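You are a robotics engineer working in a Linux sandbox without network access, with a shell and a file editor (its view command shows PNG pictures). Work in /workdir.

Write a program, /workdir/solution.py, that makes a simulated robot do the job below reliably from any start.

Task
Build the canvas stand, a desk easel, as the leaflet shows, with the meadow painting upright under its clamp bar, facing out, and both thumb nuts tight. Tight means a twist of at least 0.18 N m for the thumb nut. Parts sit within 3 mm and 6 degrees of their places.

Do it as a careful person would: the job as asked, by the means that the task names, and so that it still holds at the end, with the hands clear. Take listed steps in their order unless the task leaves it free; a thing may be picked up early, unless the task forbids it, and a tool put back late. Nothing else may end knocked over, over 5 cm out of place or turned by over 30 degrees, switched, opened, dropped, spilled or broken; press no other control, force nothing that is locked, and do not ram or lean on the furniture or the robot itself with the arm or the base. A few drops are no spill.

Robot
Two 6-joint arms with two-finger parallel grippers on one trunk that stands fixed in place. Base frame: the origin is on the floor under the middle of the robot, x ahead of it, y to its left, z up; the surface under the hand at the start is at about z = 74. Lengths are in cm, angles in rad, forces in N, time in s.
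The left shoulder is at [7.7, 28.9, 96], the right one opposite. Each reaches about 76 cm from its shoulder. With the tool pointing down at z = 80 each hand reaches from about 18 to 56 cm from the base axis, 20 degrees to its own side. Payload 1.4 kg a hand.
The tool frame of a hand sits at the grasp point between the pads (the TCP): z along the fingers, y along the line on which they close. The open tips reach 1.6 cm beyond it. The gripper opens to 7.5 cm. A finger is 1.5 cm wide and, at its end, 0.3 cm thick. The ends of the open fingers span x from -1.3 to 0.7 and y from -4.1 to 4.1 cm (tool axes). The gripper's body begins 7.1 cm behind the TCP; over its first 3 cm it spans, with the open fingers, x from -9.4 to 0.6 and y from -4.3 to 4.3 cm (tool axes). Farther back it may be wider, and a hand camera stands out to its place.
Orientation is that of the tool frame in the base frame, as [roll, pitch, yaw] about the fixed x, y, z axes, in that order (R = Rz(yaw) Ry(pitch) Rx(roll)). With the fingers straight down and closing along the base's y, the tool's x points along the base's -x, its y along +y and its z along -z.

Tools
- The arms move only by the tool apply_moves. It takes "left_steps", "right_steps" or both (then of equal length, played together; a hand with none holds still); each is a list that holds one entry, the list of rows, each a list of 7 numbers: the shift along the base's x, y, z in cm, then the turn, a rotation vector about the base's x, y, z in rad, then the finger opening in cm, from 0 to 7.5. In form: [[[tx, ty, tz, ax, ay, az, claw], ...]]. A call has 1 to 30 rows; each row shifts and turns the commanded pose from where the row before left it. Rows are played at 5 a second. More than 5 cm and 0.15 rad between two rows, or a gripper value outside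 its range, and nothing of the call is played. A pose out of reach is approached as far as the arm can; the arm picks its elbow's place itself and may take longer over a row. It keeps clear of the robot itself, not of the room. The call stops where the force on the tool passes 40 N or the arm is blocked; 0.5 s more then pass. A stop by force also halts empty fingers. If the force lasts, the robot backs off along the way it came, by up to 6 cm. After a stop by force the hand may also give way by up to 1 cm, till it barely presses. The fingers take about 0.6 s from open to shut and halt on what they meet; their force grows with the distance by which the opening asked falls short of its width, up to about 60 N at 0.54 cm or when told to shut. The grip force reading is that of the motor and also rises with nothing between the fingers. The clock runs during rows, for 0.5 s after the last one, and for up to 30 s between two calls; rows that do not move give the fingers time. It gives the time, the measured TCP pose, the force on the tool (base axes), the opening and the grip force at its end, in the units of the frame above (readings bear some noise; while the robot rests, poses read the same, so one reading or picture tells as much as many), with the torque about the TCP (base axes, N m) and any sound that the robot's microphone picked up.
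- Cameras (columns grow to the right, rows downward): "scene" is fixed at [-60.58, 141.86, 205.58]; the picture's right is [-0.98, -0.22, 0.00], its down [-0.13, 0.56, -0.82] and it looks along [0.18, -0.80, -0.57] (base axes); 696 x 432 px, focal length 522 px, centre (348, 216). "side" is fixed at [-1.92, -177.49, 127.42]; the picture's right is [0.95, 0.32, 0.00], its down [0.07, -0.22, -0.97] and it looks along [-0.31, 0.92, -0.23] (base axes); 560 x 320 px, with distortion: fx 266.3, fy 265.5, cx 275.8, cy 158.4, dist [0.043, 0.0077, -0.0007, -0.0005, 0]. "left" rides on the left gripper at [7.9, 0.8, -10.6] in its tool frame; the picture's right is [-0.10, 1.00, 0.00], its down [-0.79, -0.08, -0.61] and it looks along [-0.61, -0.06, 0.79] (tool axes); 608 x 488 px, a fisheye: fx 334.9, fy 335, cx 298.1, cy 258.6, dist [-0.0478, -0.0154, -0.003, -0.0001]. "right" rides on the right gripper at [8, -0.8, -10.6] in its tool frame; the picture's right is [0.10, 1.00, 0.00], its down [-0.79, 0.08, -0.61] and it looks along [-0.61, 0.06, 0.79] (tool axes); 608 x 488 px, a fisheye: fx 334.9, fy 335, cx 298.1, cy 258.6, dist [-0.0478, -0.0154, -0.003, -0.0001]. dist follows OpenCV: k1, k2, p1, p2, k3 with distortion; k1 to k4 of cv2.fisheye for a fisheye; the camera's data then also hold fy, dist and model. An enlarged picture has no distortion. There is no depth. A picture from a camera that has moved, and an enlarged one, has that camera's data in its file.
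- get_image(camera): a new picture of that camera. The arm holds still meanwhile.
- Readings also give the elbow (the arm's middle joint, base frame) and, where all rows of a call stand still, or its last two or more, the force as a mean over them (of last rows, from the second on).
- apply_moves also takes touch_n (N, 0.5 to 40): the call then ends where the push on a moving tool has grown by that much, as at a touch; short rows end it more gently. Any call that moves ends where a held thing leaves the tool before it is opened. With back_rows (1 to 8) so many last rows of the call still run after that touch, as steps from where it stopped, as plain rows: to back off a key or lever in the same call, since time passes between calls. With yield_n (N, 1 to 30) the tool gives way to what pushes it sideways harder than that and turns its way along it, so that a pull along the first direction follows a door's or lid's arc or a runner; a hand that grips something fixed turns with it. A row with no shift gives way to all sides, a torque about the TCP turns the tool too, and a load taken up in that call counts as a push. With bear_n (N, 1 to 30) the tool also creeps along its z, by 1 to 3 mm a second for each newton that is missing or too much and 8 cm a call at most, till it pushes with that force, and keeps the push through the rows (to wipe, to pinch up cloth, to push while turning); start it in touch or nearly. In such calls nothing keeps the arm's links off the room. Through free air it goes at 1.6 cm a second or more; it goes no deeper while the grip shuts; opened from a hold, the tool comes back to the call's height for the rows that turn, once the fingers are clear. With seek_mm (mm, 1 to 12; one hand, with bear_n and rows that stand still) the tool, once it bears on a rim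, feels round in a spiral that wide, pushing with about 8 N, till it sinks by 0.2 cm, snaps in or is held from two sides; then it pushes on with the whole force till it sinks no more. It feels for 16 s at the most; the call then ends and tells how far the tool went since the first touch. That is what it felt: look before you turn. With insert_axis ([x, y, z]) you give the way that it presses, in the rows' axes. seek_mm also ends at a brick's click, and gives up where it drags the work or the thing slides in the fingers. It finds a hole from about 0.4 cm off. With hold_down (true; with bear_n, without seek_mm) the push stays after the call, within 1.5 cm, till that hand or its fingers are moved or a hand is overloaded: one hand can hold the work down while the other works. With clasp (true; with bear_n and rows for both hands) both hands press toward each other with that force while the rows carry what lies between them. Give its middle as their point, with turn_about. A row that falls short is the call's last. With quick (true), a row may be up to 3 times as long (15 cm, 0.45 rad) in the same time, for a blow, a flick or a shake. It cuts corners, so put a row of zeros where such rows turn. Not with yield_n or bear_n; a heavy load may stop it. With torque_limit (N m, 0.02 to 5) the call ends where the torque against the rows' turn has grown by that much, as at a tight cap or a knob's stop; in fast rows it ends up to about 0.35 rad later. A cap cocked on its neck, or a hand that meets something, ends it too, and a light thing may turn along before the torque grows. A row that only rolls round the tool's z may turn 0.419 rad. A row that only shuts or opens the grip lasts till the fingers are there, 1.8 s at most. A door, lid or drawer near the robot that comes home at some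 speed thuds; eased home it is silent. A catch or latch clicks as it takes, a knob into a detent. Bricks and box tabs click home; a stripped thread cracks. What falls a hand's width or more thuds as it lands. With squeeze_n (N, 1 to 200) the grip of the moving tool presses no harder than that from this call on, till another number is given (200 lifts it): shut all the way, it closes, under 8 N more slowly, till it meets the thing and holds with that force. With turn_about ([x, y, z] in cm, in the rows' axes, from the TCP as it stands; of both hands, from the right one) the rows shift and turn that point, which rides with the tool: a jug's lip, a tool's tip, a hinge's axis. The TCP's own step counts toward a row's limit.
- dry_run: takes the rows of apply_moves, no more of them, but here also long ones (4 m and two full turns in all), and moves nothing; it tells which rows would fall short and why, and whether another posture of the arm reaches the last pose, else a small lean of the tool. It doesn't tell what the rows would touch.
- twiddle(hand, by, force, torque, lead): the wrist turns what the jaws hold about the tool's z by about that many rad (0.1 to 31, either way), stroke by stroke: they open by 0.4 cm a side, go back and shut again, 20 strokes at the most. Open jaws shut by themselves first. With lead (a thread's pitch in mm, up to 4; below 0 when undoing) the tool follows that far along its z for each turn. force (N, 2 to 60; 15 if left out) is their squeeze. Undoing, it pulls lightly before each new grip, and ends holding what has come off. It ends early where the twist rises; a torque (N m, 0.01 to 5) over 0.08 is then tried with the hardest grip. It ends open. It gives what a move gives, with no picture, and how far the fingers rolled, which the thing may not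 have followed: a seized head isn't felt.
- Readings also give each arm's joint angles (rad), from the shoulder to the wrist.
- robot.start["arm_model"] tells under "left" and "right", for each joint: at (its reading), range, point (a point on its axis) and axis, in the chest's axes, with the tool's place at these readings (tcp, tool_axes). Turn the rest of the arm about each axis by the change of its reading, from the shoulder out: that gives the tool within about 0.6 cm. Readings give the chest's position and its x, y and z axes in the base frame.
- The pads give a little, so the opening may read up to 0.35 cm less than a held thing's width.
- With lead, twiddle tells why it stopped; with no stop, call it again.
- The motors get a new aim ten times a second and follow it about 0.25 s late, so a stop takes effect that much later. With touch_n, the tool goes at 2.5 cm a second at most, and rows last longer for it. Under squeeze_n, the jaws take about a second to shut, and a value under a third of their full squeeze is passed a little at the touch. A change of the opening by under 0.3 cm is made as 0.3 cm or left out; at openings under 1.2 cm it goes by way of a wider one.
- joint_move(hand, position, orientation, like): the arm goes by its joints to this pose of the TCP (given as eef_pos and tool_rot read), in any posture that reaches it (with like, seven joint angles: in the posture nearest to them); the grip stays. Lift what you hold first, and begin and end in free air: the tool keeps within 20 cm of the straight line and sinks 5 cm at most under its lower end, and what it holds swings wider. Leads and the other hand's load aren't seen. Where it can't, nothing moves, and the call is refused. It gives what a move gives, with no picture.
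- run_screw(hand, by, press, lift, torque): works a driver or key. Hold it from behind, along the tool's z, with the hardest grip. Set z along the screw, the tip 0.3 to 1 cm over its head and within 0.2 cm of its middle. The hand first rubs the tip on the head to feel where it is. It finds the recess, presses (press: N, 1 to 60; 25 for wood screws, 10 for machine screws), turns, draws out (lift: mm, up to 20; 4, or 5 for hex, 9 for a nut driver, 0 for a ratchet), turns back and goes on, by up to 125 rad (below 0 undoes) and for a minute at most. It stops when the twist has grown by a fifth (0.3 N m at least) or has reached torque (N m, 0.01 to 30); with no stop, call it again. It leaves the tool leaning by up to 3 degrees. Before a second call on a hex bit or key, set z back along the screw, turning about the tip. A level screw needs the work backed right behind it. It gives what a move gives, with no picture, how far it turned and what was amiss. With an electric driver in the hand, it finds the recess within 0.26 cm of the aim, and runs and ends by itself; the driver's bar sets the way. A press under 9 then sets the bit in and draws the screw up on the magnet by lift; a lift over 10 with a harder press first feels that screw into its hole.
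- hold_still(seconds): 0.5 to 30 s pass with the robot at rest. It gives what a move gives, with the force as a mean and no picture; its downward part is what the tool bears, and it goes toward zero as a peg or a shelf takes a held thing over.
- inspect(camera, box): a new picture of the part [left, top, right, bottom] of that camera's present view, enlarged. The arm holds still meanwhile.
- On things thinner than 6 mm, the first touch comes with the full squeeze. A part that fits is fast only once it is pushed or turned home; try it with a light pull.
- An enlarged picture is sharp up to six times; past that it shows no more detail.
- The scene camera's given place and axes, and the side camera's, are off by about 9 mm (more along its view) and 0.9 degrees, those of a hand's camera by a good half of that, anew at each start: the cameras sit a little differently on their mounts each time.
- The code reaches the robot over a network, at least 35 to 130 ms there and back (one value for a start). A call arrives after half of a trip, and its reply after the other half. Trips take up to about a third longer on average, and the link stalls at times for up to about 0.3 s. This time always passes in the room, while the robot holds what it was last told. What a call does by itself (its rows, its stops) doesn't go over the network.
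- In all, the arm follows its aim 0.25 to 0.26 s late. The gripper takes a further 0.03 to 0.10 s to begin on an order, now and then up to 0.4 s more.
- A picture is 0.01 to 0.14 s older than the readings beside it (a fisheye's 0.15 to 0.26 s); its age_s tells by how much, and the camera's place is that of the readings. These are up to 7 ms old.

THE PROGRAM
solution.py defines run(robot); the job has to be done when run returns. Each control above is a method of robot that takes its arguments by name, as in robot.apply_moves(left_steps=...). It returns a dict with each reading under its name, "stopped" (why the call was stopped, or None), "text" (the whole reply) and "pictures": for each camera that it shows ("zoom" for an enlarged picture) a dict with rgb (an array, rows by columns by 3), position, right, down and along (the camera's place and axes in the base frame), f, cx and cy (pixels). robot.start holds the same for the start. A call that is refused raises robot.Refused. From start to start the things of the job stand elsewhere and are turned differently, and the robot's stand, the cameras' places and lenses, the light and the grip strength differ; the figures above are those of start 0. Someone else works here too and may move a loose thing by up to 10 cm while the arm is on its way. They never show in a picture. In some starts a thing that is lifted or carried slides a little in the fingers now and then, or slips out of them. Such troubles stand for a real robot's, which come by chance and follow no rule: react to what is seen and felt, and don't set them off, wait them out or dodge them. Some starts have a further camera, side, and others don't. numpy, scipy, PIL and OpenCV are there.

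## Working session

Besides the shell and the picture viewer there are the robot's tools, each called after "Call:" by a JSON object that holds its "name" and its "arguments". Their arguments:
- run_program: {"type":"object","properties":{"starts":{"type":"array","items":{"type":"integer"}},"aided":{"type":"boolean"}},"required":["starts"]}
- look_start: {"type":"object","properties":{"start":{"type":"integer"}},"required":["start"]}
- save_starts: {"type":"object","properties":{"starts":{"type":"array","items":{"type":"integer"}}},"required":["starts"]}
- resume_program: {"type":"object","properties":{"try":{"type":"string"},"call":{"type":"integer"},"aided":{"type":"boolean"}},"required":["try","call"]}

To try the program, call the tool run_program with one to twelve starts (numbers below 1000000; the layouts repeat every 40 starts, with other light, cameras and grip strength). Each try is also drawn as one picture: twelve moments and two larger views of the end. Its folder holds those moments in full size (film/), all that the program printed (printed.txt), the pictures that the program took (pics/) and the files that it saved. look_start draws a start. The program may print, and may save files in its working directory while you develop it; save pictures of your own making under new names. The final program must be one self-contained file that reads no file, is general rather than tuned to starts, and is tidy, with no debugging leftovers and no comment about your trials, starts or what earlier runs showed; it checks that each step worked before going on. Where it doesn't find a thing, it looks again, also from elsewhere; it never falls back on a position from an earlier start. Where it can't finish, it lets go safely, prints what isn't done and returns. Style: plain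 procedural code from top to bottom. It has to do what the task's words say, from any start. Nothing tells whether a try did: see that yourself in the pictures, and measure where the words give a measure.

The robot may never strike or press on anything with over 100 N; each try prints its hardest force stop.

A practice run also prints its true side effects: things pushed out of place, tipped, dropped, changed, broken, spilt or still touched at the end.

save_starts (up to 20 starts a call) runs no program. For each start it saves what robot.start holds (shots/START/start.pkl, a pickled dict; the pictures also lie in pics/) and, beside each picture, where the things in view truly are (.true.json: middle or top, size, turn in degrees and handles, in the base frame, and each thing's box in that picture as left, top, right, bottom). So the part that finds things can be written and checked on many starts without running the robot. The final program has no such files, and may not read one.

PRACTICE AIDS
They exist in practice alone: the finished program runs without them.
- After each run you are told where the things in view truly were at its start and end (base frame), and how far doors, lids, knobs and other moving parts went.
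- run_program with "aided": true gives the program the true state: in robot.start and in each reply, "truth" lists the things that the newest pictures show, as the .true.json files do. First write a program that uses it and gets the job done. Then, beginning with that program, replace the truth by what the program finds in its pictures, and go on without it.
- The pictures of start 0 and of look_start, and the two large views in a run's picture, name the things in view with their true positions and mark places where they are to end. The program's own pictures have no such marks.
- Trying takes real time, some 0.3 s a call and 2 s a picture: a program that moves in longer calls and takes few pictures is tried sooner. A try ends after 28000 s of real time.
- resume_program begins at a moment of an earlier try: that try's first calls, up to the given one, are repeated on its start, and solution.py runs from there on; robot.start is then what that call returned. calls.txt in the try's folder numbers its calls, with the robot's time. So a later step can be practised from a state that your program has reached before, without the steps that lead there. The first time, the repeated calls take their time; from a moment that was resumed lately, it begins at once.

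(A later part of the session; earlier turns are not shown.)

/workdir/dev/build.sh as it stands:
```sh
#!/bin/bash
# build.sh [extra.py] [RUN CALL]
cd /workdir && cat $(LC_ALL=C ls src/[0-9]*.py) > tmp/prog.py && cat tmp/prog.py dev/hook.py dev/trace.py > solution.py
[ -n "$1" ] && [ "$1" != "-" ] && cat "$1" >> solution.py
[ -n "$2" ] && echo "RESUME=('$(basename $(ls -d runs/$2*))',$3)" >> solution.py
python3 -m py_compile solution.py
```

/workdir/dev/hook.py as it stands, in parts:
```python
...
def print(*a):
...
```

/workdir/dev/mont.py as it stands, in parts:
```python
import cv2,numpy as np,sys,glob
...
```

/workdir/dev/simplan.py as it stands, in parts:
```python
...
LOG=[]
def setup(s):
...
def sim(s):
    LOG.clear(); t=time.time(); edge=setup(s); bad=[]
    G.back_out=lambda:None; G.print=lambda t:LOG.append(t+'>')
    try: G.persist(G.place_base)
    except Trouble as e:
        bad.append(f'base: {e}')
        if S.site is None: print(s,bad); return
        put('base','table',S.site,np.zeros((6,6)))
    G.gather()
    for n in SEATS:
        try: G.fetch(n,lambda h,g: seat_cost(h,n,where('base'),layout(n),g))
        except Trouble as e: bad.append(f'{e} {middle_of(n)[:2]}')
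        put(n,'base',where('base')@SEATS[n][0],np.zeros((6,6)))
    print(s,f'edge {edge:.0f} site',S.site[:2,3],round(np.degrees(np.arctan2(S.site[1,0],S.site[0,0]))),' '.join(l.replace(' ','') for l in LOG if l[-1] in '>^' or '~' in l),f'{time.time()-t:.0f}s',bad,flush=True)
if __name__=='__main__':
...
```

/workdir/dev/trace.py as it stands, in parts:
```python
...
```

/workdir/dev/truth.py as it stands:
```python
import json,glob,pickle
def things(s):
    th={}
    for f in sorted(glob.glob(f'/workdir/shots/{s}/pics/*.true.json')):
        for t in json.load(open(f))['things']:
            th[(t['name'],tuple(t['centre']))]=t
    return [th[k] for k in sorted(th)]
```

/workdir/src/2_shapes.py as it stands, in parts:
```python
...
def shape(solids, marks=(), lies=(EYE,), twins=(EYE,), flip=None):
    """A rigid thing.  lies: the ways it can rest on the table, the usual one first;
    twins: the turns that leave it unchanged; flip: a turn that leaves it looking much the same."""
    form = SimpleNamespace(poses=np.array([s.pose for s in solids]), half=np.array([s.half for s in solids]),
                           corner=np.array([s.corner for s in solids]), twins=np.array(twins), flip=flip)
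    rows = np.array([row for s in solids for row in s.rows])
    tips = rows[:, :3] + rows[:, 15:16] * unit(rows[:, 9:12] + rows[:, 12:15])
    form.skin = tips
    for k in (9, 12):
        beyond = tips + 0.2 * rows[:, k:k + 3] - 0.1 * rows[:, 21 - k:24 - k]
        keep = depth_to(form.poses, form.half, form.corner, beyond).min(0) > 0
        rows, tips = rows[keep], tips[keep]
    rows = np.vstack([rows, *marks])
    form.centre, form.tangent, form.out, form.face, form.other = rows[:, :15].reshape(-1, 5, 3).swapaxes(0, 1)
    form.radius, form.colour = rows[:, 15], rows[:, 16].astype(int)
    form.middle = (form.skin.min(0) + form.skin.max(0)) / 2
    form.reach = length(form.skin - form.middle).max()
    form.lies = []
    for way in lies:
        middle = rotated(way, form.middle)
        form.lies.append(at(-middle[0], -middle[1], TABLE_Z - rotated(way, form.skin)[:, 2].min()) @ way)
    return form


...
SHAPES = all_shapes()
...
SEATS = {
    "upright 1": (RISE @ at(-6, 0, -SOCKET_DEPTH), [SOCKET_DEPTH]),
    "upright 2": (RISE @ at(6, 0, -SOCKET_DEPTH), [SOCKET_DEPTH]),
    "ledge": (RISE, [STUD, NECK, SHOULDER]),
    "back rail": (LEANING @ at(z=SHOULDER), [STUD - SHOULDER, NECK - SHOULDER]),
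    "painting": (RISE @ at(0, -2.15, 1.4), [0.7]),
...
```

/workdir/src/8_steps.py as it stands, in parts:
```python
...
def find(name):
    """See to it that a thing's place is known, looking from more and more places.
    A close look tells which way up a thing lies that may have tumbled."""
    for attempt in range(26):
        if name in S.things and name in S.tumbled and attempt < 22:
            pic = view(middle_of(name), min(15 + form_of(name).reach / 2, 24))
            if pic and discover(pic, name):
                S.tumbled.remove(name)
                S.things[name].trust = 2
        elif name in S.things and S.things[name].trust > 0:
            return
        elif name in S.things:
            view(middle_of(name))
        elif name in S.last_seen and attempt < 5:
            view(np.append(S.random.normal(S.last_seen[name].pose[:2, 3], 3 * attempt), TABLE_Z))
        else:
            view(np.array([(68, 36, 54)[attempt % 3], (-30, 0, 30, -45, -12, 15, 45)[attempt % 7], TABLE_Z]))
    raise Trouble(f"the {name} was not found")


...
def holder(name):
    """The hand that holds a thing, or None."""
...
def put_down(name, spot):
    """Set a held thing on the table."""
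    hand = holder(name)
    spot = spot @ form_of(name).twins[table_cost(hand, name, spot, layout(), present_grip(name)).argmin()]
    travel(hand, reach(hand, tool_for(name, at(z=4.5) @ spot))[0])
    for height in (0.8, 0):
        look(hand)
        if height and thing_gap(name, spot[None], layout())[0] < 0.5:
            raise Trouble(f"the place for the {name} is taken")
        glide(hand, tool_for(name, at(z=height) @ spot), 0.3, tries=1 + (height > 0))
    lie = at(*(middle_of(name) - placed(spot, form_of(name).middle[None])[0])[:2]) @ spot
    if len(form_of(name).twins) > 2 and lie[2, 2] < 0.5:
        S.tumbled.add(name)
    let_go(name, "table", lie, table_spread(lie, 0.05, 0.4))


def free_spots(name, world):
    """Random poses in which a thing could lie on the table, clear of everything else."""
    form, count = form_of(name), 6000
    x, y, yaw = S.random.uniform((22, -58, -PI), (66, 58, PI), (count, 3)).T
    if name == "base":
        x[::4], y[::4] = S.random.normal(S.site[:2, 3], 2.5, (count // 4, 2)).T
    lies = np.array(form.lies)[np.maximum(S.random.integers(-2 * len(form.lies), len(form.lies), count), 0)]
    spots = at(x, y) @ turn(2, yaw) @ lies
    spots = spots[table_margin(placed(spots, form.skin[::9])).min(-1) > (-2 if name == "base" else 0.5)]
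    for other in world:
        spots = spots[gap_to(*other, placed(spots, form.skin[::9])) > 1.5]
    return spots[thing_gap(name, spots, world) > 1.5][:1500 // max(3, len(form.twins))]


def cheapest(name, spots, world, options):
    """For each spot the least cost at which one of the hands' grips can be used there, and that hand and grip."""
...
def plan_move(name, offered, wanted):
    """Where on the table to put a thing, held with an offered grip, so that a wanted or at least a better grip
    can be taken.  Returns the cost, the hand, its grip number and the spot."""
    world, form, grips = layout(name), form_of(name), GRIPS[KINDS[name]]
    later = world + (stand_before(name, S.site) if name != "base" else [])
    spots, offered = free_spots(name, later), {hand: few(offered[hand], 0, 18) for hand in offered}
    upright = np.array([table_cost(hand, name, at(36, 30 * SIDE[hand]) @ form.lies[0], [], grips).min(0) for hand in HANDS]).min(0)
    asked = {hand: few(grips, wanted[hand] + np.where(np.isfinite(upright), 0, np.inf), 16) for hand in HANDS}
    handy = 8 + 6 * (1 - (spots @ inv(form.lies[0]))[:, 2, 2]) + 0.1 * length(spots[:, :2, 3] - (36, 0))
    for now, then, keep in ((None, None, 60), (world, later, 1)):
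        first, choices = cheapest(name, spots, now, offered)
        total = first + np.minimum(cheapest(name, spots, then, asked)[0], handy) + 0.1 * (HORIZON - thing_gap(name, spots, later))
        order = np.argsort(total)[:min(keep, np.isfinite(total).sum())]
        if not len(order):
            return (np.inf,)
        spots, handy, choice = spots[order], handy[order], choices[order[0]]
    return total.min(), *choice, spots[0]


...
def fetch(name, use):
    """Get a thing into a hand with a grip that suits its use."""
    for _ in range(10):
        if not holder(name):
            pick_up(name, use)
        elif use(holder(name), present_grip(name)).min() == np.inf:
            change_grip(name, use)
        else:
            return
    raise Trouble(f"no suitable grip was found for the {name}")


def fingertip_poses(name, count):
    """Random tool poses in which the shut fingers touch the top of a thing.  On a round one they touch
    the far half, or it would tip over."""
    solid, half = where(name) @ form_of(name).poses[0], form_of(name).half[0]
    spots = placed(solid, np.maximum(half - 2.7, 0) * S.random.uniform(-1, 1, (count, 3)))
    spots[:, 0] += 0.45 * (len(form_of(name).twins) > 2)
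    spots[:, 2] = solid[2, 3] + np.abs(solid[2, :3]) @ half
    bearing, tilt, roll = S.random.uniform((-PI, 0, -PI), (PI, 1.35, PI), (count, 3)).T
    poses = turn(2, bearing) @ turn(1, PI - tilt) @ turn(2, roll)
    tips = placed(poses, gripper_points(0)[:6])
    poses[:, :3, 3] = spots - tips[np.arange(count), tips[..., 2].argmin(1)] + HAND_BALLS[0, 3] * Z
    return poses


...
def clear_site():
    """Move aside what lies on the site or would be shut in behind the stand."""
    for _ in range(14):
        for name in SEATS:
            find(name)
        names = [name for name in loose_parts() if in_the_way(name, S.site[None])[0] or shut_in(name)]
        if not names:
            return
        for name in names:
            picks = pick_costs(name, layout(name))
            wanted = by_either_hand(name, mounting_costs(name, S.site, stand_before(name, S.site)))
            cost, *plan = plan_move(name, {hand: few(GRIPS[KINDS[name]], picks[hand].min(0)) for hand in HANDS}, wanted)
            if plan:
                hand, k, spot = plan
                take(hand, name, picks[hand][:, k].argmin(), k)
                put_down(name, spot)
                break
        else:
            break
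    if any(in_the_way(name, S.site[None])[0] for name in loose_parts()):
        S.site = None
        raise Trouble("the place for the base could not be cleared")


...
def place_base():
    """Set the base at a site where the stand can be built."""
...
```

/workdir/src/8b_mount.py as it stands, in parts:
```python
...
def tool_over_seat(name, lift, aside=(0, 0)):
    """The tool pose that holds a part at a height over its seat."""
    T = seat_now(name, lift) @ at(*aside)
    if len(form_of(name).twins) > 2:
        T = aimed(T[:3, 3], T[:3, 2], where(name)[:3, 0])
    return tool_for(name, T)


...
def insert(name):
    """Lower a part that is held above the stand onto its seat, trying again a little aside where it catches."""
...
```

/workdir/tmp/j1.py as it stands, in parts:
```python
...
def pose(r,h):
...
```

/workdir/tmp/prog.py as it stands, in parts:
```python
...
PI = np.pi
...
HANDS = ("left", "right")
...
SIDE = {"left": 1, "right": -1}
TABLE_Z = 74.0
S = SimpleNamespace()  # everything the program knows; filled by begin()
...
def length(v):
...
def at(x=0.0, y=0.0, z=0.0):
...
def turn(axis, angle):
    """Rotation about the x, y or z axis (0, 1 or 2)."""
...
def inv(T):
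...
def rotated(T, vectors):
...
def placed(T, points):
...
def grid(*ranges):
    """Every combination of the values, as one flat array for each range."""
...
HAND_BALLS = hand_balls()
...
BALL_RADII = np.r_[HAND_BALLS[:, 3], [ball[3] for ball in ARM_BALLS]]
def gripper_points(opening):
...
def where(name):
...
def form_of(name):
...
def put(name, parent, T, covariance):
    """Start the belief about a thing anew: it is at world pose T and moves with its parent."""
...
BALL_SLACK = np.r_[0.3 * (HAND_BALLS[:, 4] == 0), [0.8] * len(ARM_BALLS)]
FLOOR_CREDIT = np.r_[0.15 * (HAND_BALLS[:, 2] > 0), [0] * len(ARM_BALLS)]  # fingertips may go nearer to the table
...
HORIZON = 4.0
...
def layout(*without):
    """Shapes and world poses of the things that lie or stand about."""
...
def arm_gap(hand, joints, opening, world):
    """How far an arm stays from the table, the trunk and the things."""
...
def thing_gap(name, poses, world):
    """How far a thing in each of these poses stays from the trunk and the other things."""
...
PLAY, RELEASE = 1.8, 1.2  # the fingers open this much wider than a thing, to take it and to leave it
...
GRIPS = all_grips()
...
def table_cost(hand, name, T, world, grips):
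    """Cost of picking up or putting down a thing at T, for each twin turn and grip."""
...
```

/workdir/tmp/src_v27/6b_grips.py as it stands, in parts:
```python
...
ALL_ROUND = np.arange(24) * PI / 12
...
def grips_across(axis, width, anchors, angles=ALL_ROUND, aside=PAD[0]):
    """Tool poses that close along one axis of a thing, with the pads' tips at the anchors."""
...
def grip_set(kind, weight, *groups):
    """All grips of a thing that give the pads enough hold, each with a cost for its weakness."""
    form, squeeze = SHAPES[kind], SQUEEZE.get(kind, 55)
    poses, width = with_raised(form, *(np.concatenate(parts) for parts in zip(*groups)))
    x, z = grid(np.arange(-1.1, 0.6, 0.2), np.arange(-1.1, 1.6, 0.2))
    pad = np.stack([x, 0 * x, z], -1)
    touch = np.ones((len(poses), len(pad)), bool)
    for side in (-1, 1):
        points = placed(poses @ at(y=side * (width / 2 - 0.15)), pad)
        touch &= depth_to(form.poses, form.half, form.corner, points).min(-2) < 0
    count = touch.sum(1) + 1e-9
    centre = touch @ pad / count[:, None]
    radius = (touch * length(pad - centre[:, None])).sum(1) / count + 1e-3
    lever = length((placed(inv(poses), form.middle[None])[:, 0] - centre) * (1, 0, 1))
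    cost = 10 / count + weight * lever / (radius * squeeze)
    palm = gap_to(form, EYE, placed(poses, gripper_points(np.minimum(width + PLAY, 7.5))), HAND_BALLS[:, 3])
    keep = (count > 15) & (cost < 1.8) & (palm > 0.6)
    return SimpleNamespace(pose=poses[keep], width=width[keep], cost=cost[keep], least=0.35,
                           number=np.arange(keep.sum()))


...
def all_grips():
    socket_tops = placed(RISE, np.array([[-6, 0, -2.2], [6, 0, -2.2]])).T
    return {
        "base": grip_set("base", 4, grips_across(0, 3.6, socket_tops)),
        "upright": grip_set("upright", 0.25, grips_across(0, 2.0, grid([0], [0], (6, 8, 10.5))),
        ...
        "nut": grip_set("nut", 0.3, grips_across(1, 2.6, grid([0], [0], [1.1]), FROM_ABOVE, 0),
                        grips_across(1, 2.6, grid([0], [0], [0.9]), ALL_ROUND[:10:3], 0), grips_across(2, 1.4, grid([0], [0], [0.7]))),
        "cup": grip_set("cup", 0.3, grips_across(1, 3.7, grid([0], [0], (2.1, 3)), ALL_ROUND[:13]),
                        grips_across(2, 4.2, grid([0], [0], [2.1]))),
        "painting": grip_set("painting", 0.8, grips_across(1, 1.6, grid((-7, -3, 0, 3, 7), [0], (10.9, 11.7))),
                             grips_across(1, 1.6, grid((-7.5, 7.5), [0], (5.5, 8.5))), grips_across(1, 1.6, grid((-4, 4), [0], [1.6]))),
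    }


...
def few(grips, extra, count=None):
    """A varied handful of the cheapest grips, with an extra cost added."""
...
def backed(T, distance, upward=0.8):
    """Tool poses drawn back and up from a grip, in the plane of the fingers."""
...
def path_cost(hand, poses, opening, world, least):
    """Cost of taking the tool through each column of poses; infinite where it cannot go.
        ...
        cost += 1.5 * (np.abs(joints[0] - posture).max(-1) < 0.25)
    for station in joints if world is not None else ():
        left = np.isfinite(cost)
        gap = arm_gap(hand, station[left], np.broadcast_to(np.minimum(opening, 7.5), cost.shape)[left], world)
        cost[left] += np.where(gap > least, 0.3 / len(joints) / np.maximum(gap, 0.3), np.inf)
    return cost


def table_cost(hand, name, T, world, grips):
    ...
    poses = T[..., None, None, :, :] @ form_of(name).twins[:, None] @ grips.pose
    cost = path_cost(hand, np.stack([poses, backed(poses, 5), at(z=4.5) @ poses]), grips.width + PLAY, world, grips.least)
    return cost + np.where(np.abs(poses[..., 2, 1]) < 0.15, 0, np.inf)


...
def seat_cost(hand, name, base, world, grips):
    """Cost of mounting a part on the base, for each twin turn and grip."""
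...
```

```bash
cd /workdir; bash dev/build.sh; cat > tmp/f2.py <<'E'
import sys; sys.path.insert(0,'/workdir/dev')
from tools import *
rad=(BALL_RADII+BALL_SLACK-FLOOR_CREDIT)[:len(HAND_BALLS)]
for aside in (0,-0.35,0.35):
  for depth in (0.9,1.2):
    for h in (0.5,0.9,1.3,1.85):
        ok=[]
        for a in range(-70,71,5):
            T=at(z=h)@turn(1,PI+np.radians(a))@at(-aside,0,-depth)
            z=(placed(T,gripper_points(4.4))[:,2]-rad)
            ok.append(f'{a}:{z.min():.2f}') if a in(-60,-55,-50,-45,-40,-30,0,30,40,45,50,55,60) else 0
        print(aside,depth,h,' '.join(ok))
for k in ('nut','cup'):
  g=GRIPS[k]
  for i,l in enumerate(SHAPES[k].lies):
    T=l@SHAPES[k].twins[:,None]@g.pose
    z=(placed(T,gripper_points(g.width+PLAY))[...,2]-rad).min(-1)-74
    ok=(z>0.35)&(np.abs(T[...,2,1])<0.15)
    print(k,i,len(g.cost),ok.any(0).sum(),sorted(set(np.degrees(np.arccos(g.pose[ok.any(0),2,2])).round().astype(int))))
    if i: print('   shared with',i-1,(ok.any(0)&prev).sum(),'with 0',(ok.any(0)&first).sum())
    else: first=ok.any(0)
    prev=ok.any(0)
E
python3 tmp/f2.py
```

```text
0 0.9 0.5 -60:-2.87 -55:-1.58 -50:-0.29 -45:-0.19 -40:-0.19 -30:-0.19 0:-0.04 30:-0.44 40:-0.74 45:-1.56 50:-2.56 55:-3.53 60:-4.49
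0 0.9 0.9 -60:-2.47 -55:-1.18 -50:0.11 -45:0.21 -40:0.21 -30:0.21 0:0.36 30:-0.04 40:-0.34 45:-1.16 50:-2.16 55:-3.13 60:-4.09
0 0.9 1.3 -60:-2.07 -55:-0.78 -50:0.51 -45:0.61 -40:0.61 -30:0.61 0:0.76 30:0.36 40:0.06 45:-0.76 50:-1.76 55:-2.73 60:-3.69
0 0.9 1.85 -60:-1.52 -55:-0.23 -50:1.06 -45:1.16 -40:1.16 -30:1.16 0:1.31 30:0.91 40:0.61 45:-0.21 50:-1.21 55:-2.18 60:-3.14
0 1.2 0.5 -60:-2.72 -55:-1.41 -50:-0.10 -45:0.02 -40:0.04 -30:0.07 0:0.26 30:-0.18 40:-0.51 45:-1.35 50:-2.36 55:-3.36 60:-4.34
0 1.2 0.9 -60:-2.32 -55:-1.01 -50:0.30 -45:0.42 -40:0.44 -30:0.47 0:0.66 30:0.22 40:-0.11 45:-0.95 50:-1.96 55:-2.96 60:-3.94
0 1.2 1.3 -60:-1.92 -55:-0.61 -50:0.70 -45:0.82 -40:0.84 -30:0.87 0:1.06 30:0.62 40:0.29 45:-0.55 50:-1.56 55:-2.56 60:-3.54
0 1.2 1.85 -60:-1.37 -55:-0.06 -50:1.25 -45:1.37 -40:1.39 -30:1.42 0:1.61 30:1.17 40:0.84 45:-0.00 50:-1.01 55:-2.01 60:-2.99
-0.35 0.9 0.5 -60:-3.18 -55:-1.87 -50:-0.56 -45:-0.44 -40:-0.42 -30:-0.36 0:-0.04 30:-0.26 40:-0.52 45:-1.32 50:-2.29 55:-3.25 60:-4.19
-0.35 0.9 0.9 -60:-2.78 -55:-1.47 -50:-0.16 -45:-0.04 -40:-0.02 -30:0.04 0:0.36 30:0.14 40:-0.12 45:-0.92 50:-1.89 55:-2.85 60:-3.79
-0.35 0.9 1.3 -60:-2.38 -55:-1.07 -50:0.24 -45:0.36 -40:0.38 -30:0.44 0:0.76 30:0.54 40:0.28 45:-0.52 50:-1.49 55:-2.45 60:-3.39
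-0.35 0.9 1.85 -60:-1.83 -55:-0.52 -50:0.79 -45:0.91 -40:0.93 -30:0.99 0:1.31 30:1.09 40:0.83 45:0.03 50:-0.94 55:-1.90 60:-2.84
-0.35 1.2 0.5 -60:-3.03 -55:-1.70 -50:-0.37 -45:-0.23 -40:-0.19 -30:-0.10 0:0.26 30:-0.00 40:-0.29 45:-1.10 50:-2.09 55:-3.08 60:-4.04
-0.35 1.2 0.9 -60:-2.63 -55:-1.30 -50:0.03 -45:0.17 -40:0.21 -30:0.30 0:0.66 30:0.40 40:0.11 45:-0.70 50:-1.69 55:-2.68 60:-3.64
-0.35 1.2 1.3 -60:-2.23 -55:-0.90 -50:0.43 -45:0.57 -40:0.61 -30:0.70 0:1.06 30:0.80 40:0.51 45:-0.30 50:-1.29 55:-2.28 60:-3.24
-0.35 1.2 1.85 -60:-1.68 -55:-0.35 -50:0.98 -45:1.12 -40:1.16 -30:1.25 0:1.61 30:1.35 40:1.06 45:0.25 50:-0.74 55:-1.73 60:-2.69
0.35 0.9 0.5 -60:-2.57 -55:-1.30 -50:-0.02 -45:0.06 -40:0.03 -30:-0.01 0:-0.04 30:-0.61 40:-0.97 45:-1.81 50:-2.82 55:-3.82 60:-4.79
0.35 0.9 0.9 -60:-2.17 -55:-0.90 -50:0.38 -45:0.46 -40:0.43 -30:0.39 0:0.36 30:-0.21 40:-0.57 45:-1.41 50:-2.42 55:-3.42 60:-4.39
0.35 0.9 1.3 -60:-1.77 -55:-0.50 -50:0.78 -45:0.86 -40:0.83 -30:0.79 0:0.76 30:0.19 40:-0.17 45:-1.01 50:-2.02 55:-3.02 60:-3.99
0.35 0.9 1.85 -60:-1.22 -55:0.05 -50:1.33 -45:1.41 -40:1.38 -30:1.34 0:1.31 30:0.74 40:0.38 45:-0.46 50:-1.47 55:-2.47 60:-3.44
0.35 1.2 0.5 -60:-2.42 -55:-1.12 -50:0.17 -45:0.27 -40:0.26 -30:0.25 0:0.26 30:-0.35 40:-0.74 45:-1.60 50:-2.63 55:-3.65 60:-4.64
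0.35 1.2 0.9 -60:-2.02 -55:-0.72 -50:0.57 -45:0.67 -40:0.66 -30:0.65 0:0.66 30:0.05 40:-0.34 45:-1.20 50:-2.23 55:-3.25 60:-4.24
0.35 1.2 1.3 -60:-1.62 -55:-0.32 -50:0.97 -45:1.07 -40:1.06 -30:1.05 0:1.06 30:0.45 40:0.06 45:-0.80 50:-1.83 55:-2.85 60:-3.84
0.35 1.2 1.85 -60:-1.07 -55:0.23 -50:1.52 -45:1.62 -40:1.61 -30:1.60 0:1.61 30:1.00 40:0.61 45:-0.25 50:-1.28 55:-2.30 60:-3.29
nut 0 83 12 [np.int64(130), np.int64(135), np.int64(140), np.int64(150), np.int64(160), np.int64(170), np.int64(180)]
nut 1 83 2 [np.int64(0)]
   shared with 0 0 with 0 0
nut 2 83 63 [np.int64(45), np.int64(90), np.int64(110), np.int64(120), np.int64(130), np.int64(135), np.int64(140)]
   shared with 1 0 with 0 1
cup 0 108 17 [np.int64(120), np.int64(135), np.int64(150), np.int64(165), np.int64(180)]
cup 1 108 16 [np.int64(0), np.int64(15), np.int64(30), np.int64(45)]
   shared with 0 0 with 0 0
cup 2 108 78 [np.int64(45), np.int64(60), np.int64(75), np.int64(90), np.int64(105), np.int64(120), np.int64(135)]
   shared with 1 2 with 0 3
```

```bash
cd /workdir; python3 - <<'E'
def sub(f,a,b,c=1):
    s=open(f).read(); assert s.count(a)>=1,(f,a); assert c!=1 or s.count(a)==1,(f,a,s.count(a)); open(f,'w').write(s.replace(a,b))
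f='src/2_shapes.py'
sub(f,'''    form.lies = []
    for way in lies:
        middle = rotated(way, form.middle)
        form.lies.append(at(-middle[0], -middle[1], TABLE_Z - rotated(way, form.skin)[:, 2].min()) @ way)
    return form
''','''    form.round = len(twins) > 2
    form.lies = [on_table(form, way) for way in lies]
    return form


def on_table(form, way):
    """The pose of a thing that is turned this way and touches the table with its middle over the origin."""
    middle = rotated(way, form.middle)
    return at(-middle[0], -middle[1], TABLE_Z - rotated(way, form.skin)[:, 2].min()) @ way
''')
f='src/6b_grips.py'
sub(f,'''                        grips_across(1, 2.6, grid([0], [0], [0.9]), ALL_ROUND[:10:3], 0), grips_across(2, 1.4, grid([0], [0], [0.7]))),
        "cup": grip_set("cup", 0.3, grips_across(1, 3.7, grid([0], [0], (2.1, 3)), ALL_ROUND[:13]),
                        grips_across(2, 4.2, grid([0], [0], [2.1]))),
''','''                        grips_across(1, 2.6, grid([0], [0], [0.9]), np.radians([0, 40, 48, 90, 138]), 0)),
        "cup": grip_set("cup", 0.3, grips_across(1, 3.7, grid([0], [0], (2.1, 3)), ALL_ROUND[:13])),
''')
sub(f,'keep = (count > 15) &','keep = (count > (9 if kind == "nut" else 15)) &')
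f='src/8_steps.py'
sub(f,'''    lies = np.array(form.lies)[np.maximum(S.random.integers(-2 * len(form.lies), len(form.lies), count), 0)]
    spots = at(x, y) @ turn(2, yaw) @ lies
''','''    lies = np.array(form.lies)[np.maximum(S.random.integers(-2 * len(form.lies), len(form.lies), count), 0)]
    if form.round:  # a hand cannot give it a full quarter turn at the table, so it may be left to settle the last bit
        lies = np.array([on_table(form, way) for way in turn(0, np.array([0, 0, 0.2, PI / 2, PI / 2 + 0.2]))])[np.arange(count) % 5]
    spots = at(x, y) @ turn(2, yaw) @ lies
''')
sub(f,'few(offered[hand], 0, 18)','few(offered[hand], 0, 18 + 12 * form.round)')
sub(f,'''    handy = 8 + 6 * (1 - (spots @ inv(form.lies[0]))[:, 2, 2]) + 0.1 * length(spots[:, :2, 3] - (36, 0))
''','''    handy = (8 + 6 * (1 - (spots @ inv(form.lies[0]))[:, 2, 2]) + 0.1 * length(spots[:, :2, 3] - (36, 0))
             + 0.4 * (HORIZON - thing_gap(name, spots, later)))
''')
sub(f,'''        total = first + np.minimum(cheapest(name, spots, then, asked)[0], handy) + 0.1 * (HORIZON - thing_gap(name, spots, later))
''','''        total = first + np.minimum(cheapest(name, spots, then, asked)[0], handy) + 0.1 * (HORIZON - thing_gap(name, spots, later))
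        total += 2 * (np.abs(spots[:, 2, :3]).max(1) < 0.99)
''')
sub(f,'if len(form_of(name).twins) > 2 and lie[2, 2] < 0.5:','if form_of(name).round and lie[2, 2] < 0.99:')
sub(f,'0.45 * (len(form_of(name).twins) > 2)','0.45 * form_of(name).round')
sub(f,'name in S.tumbled and attempt < 22:','name in S.tumbled and looks < 6:\n            looks += 1')
sub(f,'''    for attempt in range(26):
''','''    looks = 0
    for attempt in range(26):
''')
sub('src/8b_mount.py','if len(form_of(name).twins) > 2:','if form_of(name).round:')
E
bash dev/build.sh; python3 tmp/f2.py | tail -10; cat > tmp/f3.py <<'E'
import sys; sys.path.insert(0,'/workdir/dev')
from simplan import *
import simplan
def put_down(name,spot):
    z=spot[2,2]; f=form_of(name)
    R=min(f.lies,key=lambda l:abs(l[2,2]-z)); 
    yaw=np.arctan2(spot[1,0],spot[0,0]); m=placed(spot,f.middle[None])[0]
    put(name,'table',at(*m[:2])@turn(2,yaw)@R,np.zeros((6,6))); LOG[-1]+=f'>{np.degrees(np.arccos(z)):.0f}@{m[:2].round()}'
for s in map(int,sys.argv[1:]):
    G.put_down=simplan.put_down
    setup(s); G.place_base()
    G.put_down=put_down
    for n in list(SEATS)[:7]: put(n,'base',where('base')@SEATS[n][0],np.zeros((6,6)))
    for n in ('nut 1','cup'):
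        T0=where(n)
        for lie in (1,2):
            put(n,'table',at(*T0[:2,3])@turn(2,S.random.uniform(-3,3))@form_of(n).lies[lie],np.zeros((6,6))); LOG.clear(); t=time.time()
            try: G.fetch(n,lambda h,g: seat_cost(h,n,where('base'),layout(n),g)); r='ok'
            except Trouble as e: r=e
            print(s,n,T0[:2,3].round(),lie,r,' '.join(l.replace(n,'') for l in LOG),f'{time.time()-t:.0f}s',flush=True)
        put(n,'table',T0,np.zeros((6,6)))
E
export OMP_NUM_THREADS=1 OPENBLAS_NUM_THREADS=1; (python3 tmp/f3.py 1 2 3 4 > tmp/o1.txt 2>&1 &); python3 tmp/f3.py 5 6 7 8; sleep 5; cat tmp/o1.txt
```

```text
nut 0 36 13 [np.int64(130), np.int64(138), np.int64(140), np.int64(150), np.int64(160), np.int64(170), np.int64(180)]
nut 1 36 4 [np.int64(0), np.int64(40), np.int64(48)]
   shared with 0 0 with 0 0
nut 2 36 13 [np.int64(40), np.int64(48), np.int64(90), np.int64(110), np.int64(120), np.int64(130), np.int64(138), np.int64(140)]
   shared with 1 0 with 0 2
cup 0 58 17 [np.int64(120), np.int64(135), np.int64(150), np.int64(165), np.int64(180)]
cup 1 58 16 [np.int64(0), np.int64(15), np.int64(30), np.int64(45)]
   shared with 0 0 with 0 0
cup 2 58 28 [np.int64(45), np.int64(60), np.int64(75), np.int64(90), np.int64(105), np.int64(120), np.int64(135)]
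   shared with 1 2 with 0 3
5 nut 1 [35. 23.] 1 ok R:>101@[ 36. -28.] R:>90@[ 36. -39.] R:>11@[ 39. -48.] R: 3s
5 nut 1 [35. 23.] 2 ok L:>90@[55. 10.] L:>11@[40. 33.] L:>0@[35. 12.] R: 5s
5 cup [56. 22.] 1 ok L:>90@[44. 45.] L: 2s
5 cup [56. 22.] 2 ok L: 0s
6 nut 1 [ 41. -21.] 1 ok R:>101@[ 38. -15.] R:>11@[41. -4.] L: 3s
6 nut 1 [ 41. -21.] 2 ok R:>90@[41. -9.] R:>90@[40.  3.] R:>0@[35. -7.] L: 4s
6 cup [34. 53.] 1 no suitable grip was found for the cup L:>90@[62. 18.] L:>90@[57. 44.] L:>90@[54. 45.] L:>101@[37. -2.] R:>11@[51. -0.] 7s
6 cup [34. 53.] 2 ok L:>0@[37. 45.] L: 4s
7 nut 1 [ 29. -17.] 1 no other grip was found for the nut 1 R: 1s
7 nut 1 [ 29. -17.] 2 ok L::drag[-0. -8.]t43> L:>90@[58. 10.] L:>0@[35.  9.] R: 10s
7 cup [58. 35.] 1 ok L:>90@[41. 42.] L: 2s
7 cup [58. 35.] 2 ok L:>90@[49. 44.] L: 2s
8 nut 1 [31. -3.] 1 ok R:>101@[ 33. -37.] R:>90@[ 37. -15.] L:>11@[45. 33.] L: 4s
8 nut 1 [31. -3.] 2 ok R:>11@[ 49. -16.] R:>0@[38. -8.] L: 5s
8 cup [57. 42.] 1 ok L:>90@[39. 53.] L:>90@[ 35. -22.] R: 5s
8 cup [57. 42.] 2 ok L:>90@[50.  0.] R:>0@[ 33. -11.] L: 4s
1 nut 1 [29. 24.] 1 ok R:>101@[ 34. -26.] R:>11@[ 38. -29.] R: 3s
1 nut 1 [29. 24.] 2 ok L:>11@[39. 12.] R: 2s
1 cup [51. 34.] 1 ok L:>90@[40. 16.] L:>90@[43. 48.] L: 7s
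1 cup [51. 34.] 2 ok L: 0s
2 nut 1 [ 39. -35.] 1 no suitable grip was found for the nut 1 R:>101@[47.  4.] L:>90@[53. 17.] L:>101@[52. 17.] L:>90@[60. -1.] L:>90@[47. 25.] 4s
2 nut 1 [ 39. -35.] 2 ok R:>90@[40.  5.] L:>0@[37.  3.] R: 3s
2 cup [40. 37.] 1 ok L:>90@[40. 29.] L: 2s
2 cup [40. 37.] 2 ok L: 0s
3 nut 1 [ 28. -24.] 1 no suitable grip was found for the nut 1 L:>101@[44. 28.] L:>90@[44.  8.] L:>90@[46. 37.] L:>90@[52.  8.] R:>0@[ 31. -44.] 6s
3 nut 1 [ 28. -24.] 2 ok R::drag[ 1. -9.]t23> R:>11@[ 36. -48.] R: 6s
3 cup [48. 21.] 1 ok L:>101@[29. 51.] L: 2s
3 cup [48. 21.] 2 ok L: 0s
4 nut 1 [ 32. -17.] 1 ok L:>101@[27. 14.] L:>0@[28.  8.] R: 3s
4 nut 1 [ 32. -17.] 2 ok R:>90@[ 45. -49.] R:>11@[ 36. -50.] R: 3s
4 cup [42. 40.] 1 ok L:>101@[29. 23.] L: 2s
4 cup [42. 40.] 2 ok L:>90@[37. 30.] L: 6s
```

```bash
cd /workdir; python3 - <<'E'
def sub(f,a,b,c=1):
    s=open(f).read(); assert s.count(a)>=1,(f,a); assert c!=1 or s.count(a)==1,(f,a,s.count(a)); open(f,'w').write(s.replace(a,b))
f='src/8_steps.py'
sub(f,'''    upright = np.array([table_cost(hand, name, at(36, 30 * SIDE[hand]) @ form.lies[0], [], grips).min(0) for hand in HANDS]).min(0)
    asked = {hand: few(grips, wanted[hand] + np.where(np.isfinite(upright), 0, np.inf), 16) for hand in HANDS}
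''','''    usual = on_table(form, turn(0, SETTLING)) if form.round else form.lies[0]
    fit_for_it = np.isfinite([table_cost(hand, name, at(36, 30 * SIDE[hand]) @ usual, [], grips) for hand in HANDS]).any((0, 1))
    asked = {hand: few(grips, np.where(fit_for_it, np.minimum(wanted[hand], 5 if form.round else np.inf), np.inf), 16 + 8 * form.round)
             for hand in HANDS}
''')
sub(f,'np.array([0, 0, 0.2, PI / 2, PI / 2 + 0.2])','np.array([0, 0, SETTLING, PI / 2, PI / 2 + SETTLING])')
sub(f,'[:1500 // max(3, len(form.twins))]','[:150 if form.round else 500]')
sub(f,'''def free_spots(name, world):''','''SETTLING = 0.2  # a hand cannot give a round thing a full quarter turn at the table; this much it settles by itself


def free_spots(name, world):''')
sub(f,'''    if form.round:  # a hand cannot give it a full quarter turn at the table, so it may be left to settle the last bit
''','''    if form.round:
''')
sub(f,'for now, then, keep in ((None, None, 60), (world, later, 1)):','for now, then, keep in ((None, None, 150 if form.round else 60), (world, later, 1)):')
sub(f,'''    for _ in range(10):
        if not holder(name):''','''    for _ in range(14):
        if not holder(name):''')
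E
bash dev/build.sh; export OMP_NUM_THREADS=1 OPENBLAS_NUM_THREADS=1; (python3 tmp/f3.py 1 2 3 4 > tmp/o1.txt 2>&1 &); python3 tmp/f3.py 5 6 7 8; sleep 15; cat tmp/o1.txt
```

```text
5 nut 1 [35. 23.] 1 ok R:>101@[ 36. -28.] R:>90@[ 36. -39.] R:>11@[ 43. -49.] R: 17s
5 nut 1 [35. 23.] 2 ok L:>90@[48. 13.] L:>0@[45.  4.] R: 20s
5 cup [56. 22.] 1 ok L:>90@[44. 20.] L: 3s
5 cup [56. 22.] 2 ok L:>90@[42. 38.] L: 4s
6 nut 1 [ 41. -21.] 1 ok L:>101@[36. -9.] R:>0@[36. -2.] L: 18s
6 nut 1 [ 41. -21.] 2 ok R:>11@[42. -7.] L: 15s
6 cup [34. 53.] 1 ok L:>90@[36. 44.] L:>0@[47. 51.] L: 23s
6 cup [34. 53.] 2 ok L:>90@[53. 41.] L:>0@[35. 51.] L: 35s
7 nut 1 [ 29. -17.] 1 ok L:>101@[30.  8.] R:>90@[ 48. -52.] R:>0@[ 30. -50.] R: 25s
7 nut 1 [ 29. -17.] 2 ok R:>90@[ 30. -42.] R:>11@[ 43. -42.] R: 24s
7 cup [58. 35.] 1 ok L:>101@[33. 24.] R: 3s
7 cup [58. 35.] 2 ok L:>90@[38. 37.] L: 5s
8 nut 1 [31. -3.] 1 ok L:>101@[42. -4.] L:>90@[50. -7.] R:>90@[ 32. -17.] R:>11@[41. -2.] L: 35s
8 nut 1 [31. -3.] 2 ok R:>90@[ 36. -32.] L:>0@[37. 38.] L: 24s
8 cup [57. 42.] 1 ok L:>101@[32. 47.] L: 15s
8 cup [57. 42.] 2 ok L:>90@[42. 46.] L:>90@[46. 39.] L:>11@[34. 46.] L: 39s
1 nut 1 [29. 24.] 1 ok R:>101@[22. -4.] R::drag[5. 3.]t8> R:>90@[ 40. -54.] R:>90@[ 29. -34.] R:>0@[ 36. -37.] R: 45s
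1 nut 1 [29. 24.] 2 ok R:>0@[ 34. -34.] R: 18s
1 cup [51. 34.] 1 ok L:>90@[32. 47.] L: 4s
1 cup [51. 34.] 2 ok L:>90@[41. 42.] L: 9s
2 nut 1 [ 38. -34.] 1 ok R:>101@[47.  4.] L:>90@[47. 32.] L:>90@[51. 25.] L:>0@[37.  7.] R: 26s
2 nut 1 [ 38. -34.] 2 ok R:>90@[ 37. -42.] R:>90@[ 47. -41.] R:>11@[ 39. -37.] R: 28s
2 cup [40. 37.] 1 ok L:>90@[39. 25.] L: 3s
2 cup [40. 37.] 2 ok L: 0s
3 nut 1 [ 28. -24.] 1 ok L:>101@[38.  7.] L:>90@[31. 23.] L:>11@[40.  2.] R: 30s
3 nut 1 [ 28. -24.] 2 ok L:>90@[53. -1.] R:>0@[ 33. -45.] R: 15s
3 cup [48. 21.] 1 ok L:>90@[29. 36.] L: 3s
3 cup [48. 21.] 2 ok L: 0s
4 nut 1 [ 32. -17.] 1 ok L:>101@[31.  4.] R:>0@[ 36. -25.] R: 24s
4 nut 1 [ 32. -17.] 2 ok R:>11@[ 38. -54.] R: 17s
4 cup [42. 40.] 1 ok L:>90@[37. 15.] L: 3s
4 cup [42. 40.] 2 ok L:>90@[32. 25.] L: 17s
```

```bash
cd /workdir; python3 - <<'E'
def sub(f,a,b,c=1):
    s=open(f).read(); assert s.count(a)>=1,(f,a); assert c!=1 or s.count(a)==1,(f,a,s.count(a)); open(f,'w').write(s.replace(a,b))
f='src/6b_grips.py'
sub(f,'''    cost = path_cost(hand, np.stack([poses, backed(poses, 5), at(z=4.5) @ poses]), grips.width + PLAY, world, grips.least)
    return cost + np.where(np.abs(poses[..., 2, 1]) < 0.15, 0, np.inf)
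''','''    level, cost = np.abs(poses[..., 2, 1]) < 0.15, np.full(poses.shape[:-2], np.inf)
    poses, width = poses[level], np.broadcast_to(grips.width, level.shape)[level]
    cost[level] = path_cost(hand, np.stack([poses, backed(poses, 5), at(z=4.5) @ poses]), width + PLAY, world, grips.least)
    return cost
''')
sub(f,'''    for station in joints if world is not None else ():
        left = np.isfinite(cost)
        gap = arm_gap(hand, station[left], np.broadcast_to(np.minimum(opening, 7.5), cost.shape)[left], world)
        cost[left] += np.where(gap > least, 0.3 / len(joints) / np.maximum(gap, 0.3), np.inf)
    return cost
''','''    opening = np.broadcast_to(np.minimum(opening, 7.5), cost.shape)
    for station in joints if world is not None else ():
        left = np.argwhere(np.isfinite(cost))
        for some in (tuple(left[first:first + 400].T) for first in range(0, len(left), 400)):
            gap = arm_gap(hand, station[some], opening[some], world)
            cost[some] += np.where(gap > least, 0.3 / len(joints) / np.maximum(gap, 0.3), np.inf)
    return cost
''')
E
bash dev/build.sh; export OMP_NUM_THREADS=1 OPENBLAS_NUM_THREADS=1; cat >> tmp/f3.py <<'E'
import resource; print('maxrss MB',resource.getrusage(resource.RUSAGE_SELF).ru_maxrss/1024)
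E
python3 tmp/f3.py 5 6; python3 -c "
import sys,resource; sys.path.insert(0,'/workdir/dev')
import simplan
print('after import',resource.getrusage(resource.RUSAGE_SELF).ru_maxrss/1024)
for s in (0,1): simplan.sim(s); print(resource.getrusage(resource.RUSAGE_SELF).ru_maxrss/1024)
"
```

```text
5 nut 1 [35. 23.] 1 ok R:>101@[ 36. -28.] R:>90@[ 36. -39.] R:>11@[ 43. -49.] R: 11s
5 nut 1 [35. 23.] 2 ok L:>90@[48. 13.] L:>0@[45.  4.] R: 14s
5 cup [56. 22.] 1 ok L:>90@[44. 20.] L: 2s
5 cup [56. 22.] 2 ok L:>90@[42. 38.] L: 3s
6 nut 1 [ 41. -21.] 1 ok L:>101@[36. -9.] R:>0@[36. -2.] L: 12s
6 nut 1 [ 41. -21.] 2 ok R:>11@[42. -7.] L: 10s
6 cup [34. 53.] 1 ok L:>90@[36. 44.] L:>0@[47. 51.] L: 15s
6 cup [34. 53.] 2 ok L:>90@[53. 41.] L:>0@[35. 51.] L: 23s
maxrss MB 183.89453125
after import 103.92578125
0 edge 19 site [ 41. -14.] 113 L:base> R:base> L:upright1^ L:upright2^ L:ledge^^ R:painting~1 R:nut1> 35s []
209.1328125
1 edge 17 site [ 42.5 -10. ] 113 L:ledge:drag[3.13.]t19> R:nut2> L:base> R:base> L:upright1^ L:upright2^ R:ledge^ R:backrail^ L:nut1> 53s []
221.578125
```

```bash
cd /workdir; grep -n "" runs/027_start17/dbg.txt | sed -n 1,110p | grep -v "discover .* False" | cut -c1-260
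```

```text
1:[   0    0.0] CHECKPOINT survey  
2:[   0    0.0] > survey 
3:[   5    9.6] absorb left   0.0s
4:[   5    9.6]   discover leaflet True [0. 0. 1.] 
5:[   5    9.6]   discover base True [-0.  0.  1.] base:(1.3,-1.1,-0.0)
6:[   5    9.6]   discover painting True [0. 0. 1.] painting:(-0.6,-0.7,-0.0)
7:[   5    9.6]   discover ledge True [-0. -0.  1.] ledge:(2.0,-0.5,0.0)
8:[   5    9.6]   discover clamp bar True [0. 0. 1.] clamp bar:(-0.4,0.8,-0.0)
9:[   5    9.6]   discover upright 1 True [-0. -1.  0.] upright 1:(2.4,-1.0,-0.0)
10:[   5    9.6]   discover upright 2 True [ 0. -1.  0.] upright 2:(2.0,-1.1,-0.0)
11:[   5    9.6]   discover back rail True [ 0. -0.  1.] back rail:(0.0,-0.3,-0.0)
13:[   5    9.6]   discover cup True [-0. -0.  1.] cup:(3.2,-0.2,0.0)
14:[   5    9.6]   discover nut 1 True [0. 0. 1.] nut 1:(1.0,-0.4,-0.0)
15:[   5    9.6]   discover nut 2 True [-0. -0.  1.] nut 2:(0.4,-0.2,-0.0)
16:[   7   19.9] absorb left  leaflet=0.30/3.32 base=0.73/3.79 painting=0.68/4.56 rest=0.83/4.80 ledge=0.80/3.18 clamp bar=0.87/4.26 upright 1=0.63/3.34 upright 2=0.54/3.42 back rail=0.96/4.11 cup=0.76/2.95 nut 1=0.78/3.32 nut 2=0.71/3.65 4.5s
17:[   7   19.9]   discover leaflet True [-0.  0.  1.] 
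20:[   9   25.7] absorb left  leaflet=0.56/0.91 base=0.62/1.13 painting=0.81/1.45 rest=0.72/1.51 ledge=0.82/0.94 clamp bar=0.22/1.53 upright 1=0.54/0.90 upright 2=0.94/1.05 back rail=0.76/1.62 cup=0.65/0.57 nut 1=0.75/1.33 nut 2=0.51/1.19 2.9s
22:[  11   31.7] absorb left  leaflet=0.46/0.63 base=0.77/2.07 painting=0.90/3.40 rest=0.32/2.27 ledge=0.93/1.52 clamp bar=0.91/2.31 upright 1=0.70/1.93 upright 2=0.70/5.18 back rail=0.97/1.99 nut 1=0.31/1.32 nut 2=0.12/1.58 3.7s
24:[  11   31.7]   discover nut 2 True [-0. -0.  1.] nut 2:(0.4,-1.9,-0.0)
25:[  13   40.2] absorb left  leaflet=0.67/1.92 base=0.57/1.03 painting=0.42/1.31 ledge=0.62/0.88 upright 1=0.83/0.95 upright 2=0.83/0.95 cup=0.69/0.72 nut 1=0.53/0.60 0.5s
26:[  13   40.2]   discover head rail True [0. 0. 1.] head rail:(-19.4,99.4,-0.0)
28:[  15   46.7] absorb left  leaflet=0.19/1.07 base=0.60/0.63 painting=0.74/0.58 rest=0.76/0.74 ledge=0.80/0.64 clamp bar=0.81/0.64 upright 1=0.52/0.62 upright 2=0.57/0.62 back rail=0.89/0.57 cup=0.61/0.71 nut 1=0.48/0.41 nut 2=0.67/0.50 1.3s
30:[  17   53.2] absorb right  leaflet=0.60/5.95 base=0.72/3.51 painting=0.73/4.26 rest=0.79/3.23 ledge=0.75/4.30 clamp bar=0.94/2.41 upright 1=0.84/4.15 upright 2=0.83/4.15 back rail=0.96/2.61 cup=0.28/4.70 nut 1=0.84/2.89 nut 2=0.84/2.33 head rail=0.08/4.18 
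32:[  19   58.6] absorb right  leaflet=0.09/1.94 base=0.75/3.88 painting=0.87/4.27 rest=0.15/2.88 ledge=0.72/4.27 clamp bar=0.96/3.55 upright 1=0.84/1.61 upright 2=0.84/1.61 back rail=0.97/3.69 cup=0.01/1.20 nut 1=0.85/3.95 nut 2=0.80/3.83 7.1s
33:[  19   58.6]   discover leaflet True [-0. -0.  1.] 
34:[  19   58.6]   discover head rail True [-0. -0.  1.] head rail:(-1.5,1.5,-0.0)
36:[  21   65.9] absorb right  leaflet=0.73/2.67 base=0.70/3.09 painting=0.57/0.74 rest=0.05/0.77 ledge=0.21/0.37 clamp bar=0.23/0.68 upright 1=0.54/0.19 upright 2=0.53/0.19 back rail=0.86/3.14 nut 1=0.80/3.04 nut 2=0.91/3.11 head rail=0.83/3.24 10.7s
38:[  23   73.9] absorb right  leaflet=0.66/2.03 base=0.09/0.62 painting=0.05/0.72 ledge=0.55/0.77 upright 1=0.84/0.68 upright 2=0.84/0.68 back rail=0.00/0.61 nut 1=0.00/0.66 nut 2=0.00/0.63 3.1s
39:[  23   73.9]   discover base True [-0.  0.  1.] base:(0.1,1.2,-0.0)
43:[  25   84.7] absorb right  leaflet=0.91/3.01 base=0.17/0.74 painting=0.79/2.93 rest=0.70/4.18 ledge=0.31/0.97 clamp bar=0.47/0.77 upright 1=0.37/0.88 upright 2=0.35/0.88 back rail=0.05/0.73 nut 1=0.00/0.82 nut 2=0.81/5.28 head rail=0.69/5.60 13.8s
44:[  25   84.7]   discover base True [-0. -0.  1.] base:(-1.8,1.2,-0.0)
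45:[  25   84.7]   discover back rail True [ 0. -0.  1.] back rail:(-2.9,1.7,-0.0)
48:[  27   95.8] absorb right  leaflet=0.71/1.44 painting=0.47/1.13 rest=0.70/0.97 ledge=0.70/1.74 upright 1=0.52/0.71 upright 2=0.52/0.71 back rail=0.94/1.70 nut 2=0.83/2.19 base=0.30/0.87 4.1s
49:[  27   95.8]   discover base True [-0. -0.  1.] base:(-0.5,0.6,-0.0)
51:[  27   95.8]   discover nut 1 True [-0.  0.  1.] nut 1:(-0.4,1.0,-0.0)
52:[  27   95.8] < survey   223.3s
53:[  27   95.8] CHECKPOINT place_base  painting:(-2.8,0.6,-0.1) ledge:(0.3,1.4,0.0) clamp bar:(-0.4,1.5,-0.0) upright 1:(-0.2,-2.2,-0.0) upright 2:(-0.2,-2.2,-0.0) back rail:(-1.6,0.9,-0.0) nut 2:(-0.7,0.9,-0.0) head rail:(-3.1,0.5,-0.0) base:(-0.5,0.6,-0.0) 
54:[  27   95.8] > place_base 
55:[  27   95.8] > find base
56:[  27   95.8] > view 
57:[  28  100.6]   claw right 7.50 -> 7.5 0.1
58:[  29  102.0]   claw left 7.50 -> 7.5 0.3
59:[  29  102.0] < view   9.7s
60:[  29  102.0] > view 
61:[  30  103.3]   claw right 7.50 -> 7.5 0.0
62:[  31  104.6]   claw left 7.50 -> 7.5 0.2
63:[  31  104.6] < view   4.6s
64:[  31  104.6] > view 
65:[  32  105.9]   claw left 7.50 -> 7.5 0.0
66:[  33  107.2]   claw right 7.50 -> 7.5 0.0
67:[  33  107.2] < view   3.4s
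68:[  33  107.2] > view 
69:[  34  108.5]   claw right 7.50 -> 7.5 0.1
70:[  35  109.7]   claw left 7.50 -> 7.5 0.1
71:[  35  109.7] < view   2.7s
72:[  35  109.7] > view 
73:[  36  111.1]   claw right 7.50 -> 7.5 0.1
74:[  37  112.4]   claw left 7.50 -> 7.5 0.1
75:[  37  112.4] < view   4.7s
76:[  37  112.4] > view 
77:[  38  113.9]   claw right 7.50 -> 7.5 0.2
78:[  39  115.1]   claw left 7.50 -> 7.5 0.0
79:[  39  115.1] < view   3.1s
80:[  39  115.1] > view 
81:[  40  116.7]   claw right 7.50 -> 7.5 0.0
82:[  41  117.9]   claw left 7.50 -> 7.5 0.0
83:[  41  117.9] < view   3.1s
84:[  41  117.9] > view 
85:[  42  119.3]   claw right 7.50 -> 7.5 0.1
86:[  43  120.5]   claw left 7.50 -> 7.5 0.1
87:[  43  120.5] < view   4.4s
88:[  43  120.5] > view 
89:[  44  121.8]   claw left 7.50 -> 7.5 0.0
90:[  45  123.3]   claw right 7.50 -> 7.5 0.0
91:[  45  123.3] < view   3.9s
92:[  45  123.3] > view 
93:[  46  124.5]   claw right 7.50 -> 7.5 0.0
94:[  47  125.7]   claw left 7.50 -> 7.5 0.1
95:[  47  125.7] < view   3.1s
96:[  47  125.7] > view 
97:[  48  127.0]   claw right 7.50 -> 7.5 0.1
98:[  49  128.2]   claw left 7.50 -> 7.5 0.0
99:[  49  128.2] < view   3.5s
100:[  49  128.2] > view 
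101:[  50  129.4]   claw right 7.50 -> 7.5 0.1
102:[  51  130.6]   claw left 7.50 -> 7.5 0.1
103:[  51  130.6] < view   3.3s
104:[  51  130.6] > view 
105:[  52  132.0]   claw left 7.50 -> 7.5 0.0
106:[  53  133.4]   claw right 7.50 -> 7.5 0.0
107:[  53  133.4] < view   4.9s
108:[  53  133.4] > view 
109:[  54  134.6]   claw right 7.50 -> 7.5 0.0
110:[  55  135.8]   claw left 7.50 -> 7.5 0.0
```

```bash
cd /workdir; cat tmp/cal.py; cat dev/replay.py; ls runs | wc -l; ls runs/*/st -d | wc -l
```

```text
import sys; sys.path.insert(0,'/workdir/dev')
from tools import *
np.set_printoptions(precision=2,suppress=True,linewidth=220)
for r in sys.argv[1:]:
    print(r)
    for n in st_list(r)[:17]+st_list(r)[40:41]:
        h,lens,st,_,_=pickle.load(open(f'{run_dir(r)}/st/{n:04d}.pkl','rb')); x=st['x']
        print(n,h[0],'L',np.degrees(x[:6]).round(1),(x[:30]/np.maximum(ARM_SPREAD[:30],1e-9))[6:].__abs__().max().round(1),'R',np.degrees(x[36:42]).round(1),(x[36:66]/np.maximum(ARM_SPREAD[:30],1e-9))[6:].__abs__().max().round(1))
import sys; sys.path.insert(0,'/workdir/dev')
from tools import *
def replay(r,upto=10**9,verbose=True,keep=None):
    rob=SimpleNamespace(start=pickle.load(open(f'{run_dir(r)}/start.pkl','rb'))); begin(rob)
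    for h in HANDS:
        pic=prepare(h,rob.start['pictures'][h]); commit(*fit(pic,[h],S.x,(28,20,14,9,6,4,3,2))[:2])
    out=[]
    for n in st_list(r):
        if n>upto: break
        h,lens,st,a,k=pickle.load(open(f'{run_dir(r)}/st/{n:04d}.pkl','rb'))
        for g in HANDS: note_joints(g,st['arm'][g].joints); S.arm[g].opening=st['arm'][g].opening
        G.snap=lambda *a: prepare(h,lens)
        t=time.time(); pic=G.look(h); t=time.time()-t
        miss=[m for m in KINDS if m not in S.things]
        search_picture(pic,miss); chart_table(pic)
        if verbose: print(n,h,fmt(pic.shares),f'{t:.1f}s',[m+('+' if m in S.things else '-') for m in miss])
        out.append(pic.shares)
        if keep is not None: keep[n]=overlay(pic,scale=1.5)
    return out
if __name__=='__main__': replay(sys.argv[1])
44
34
```

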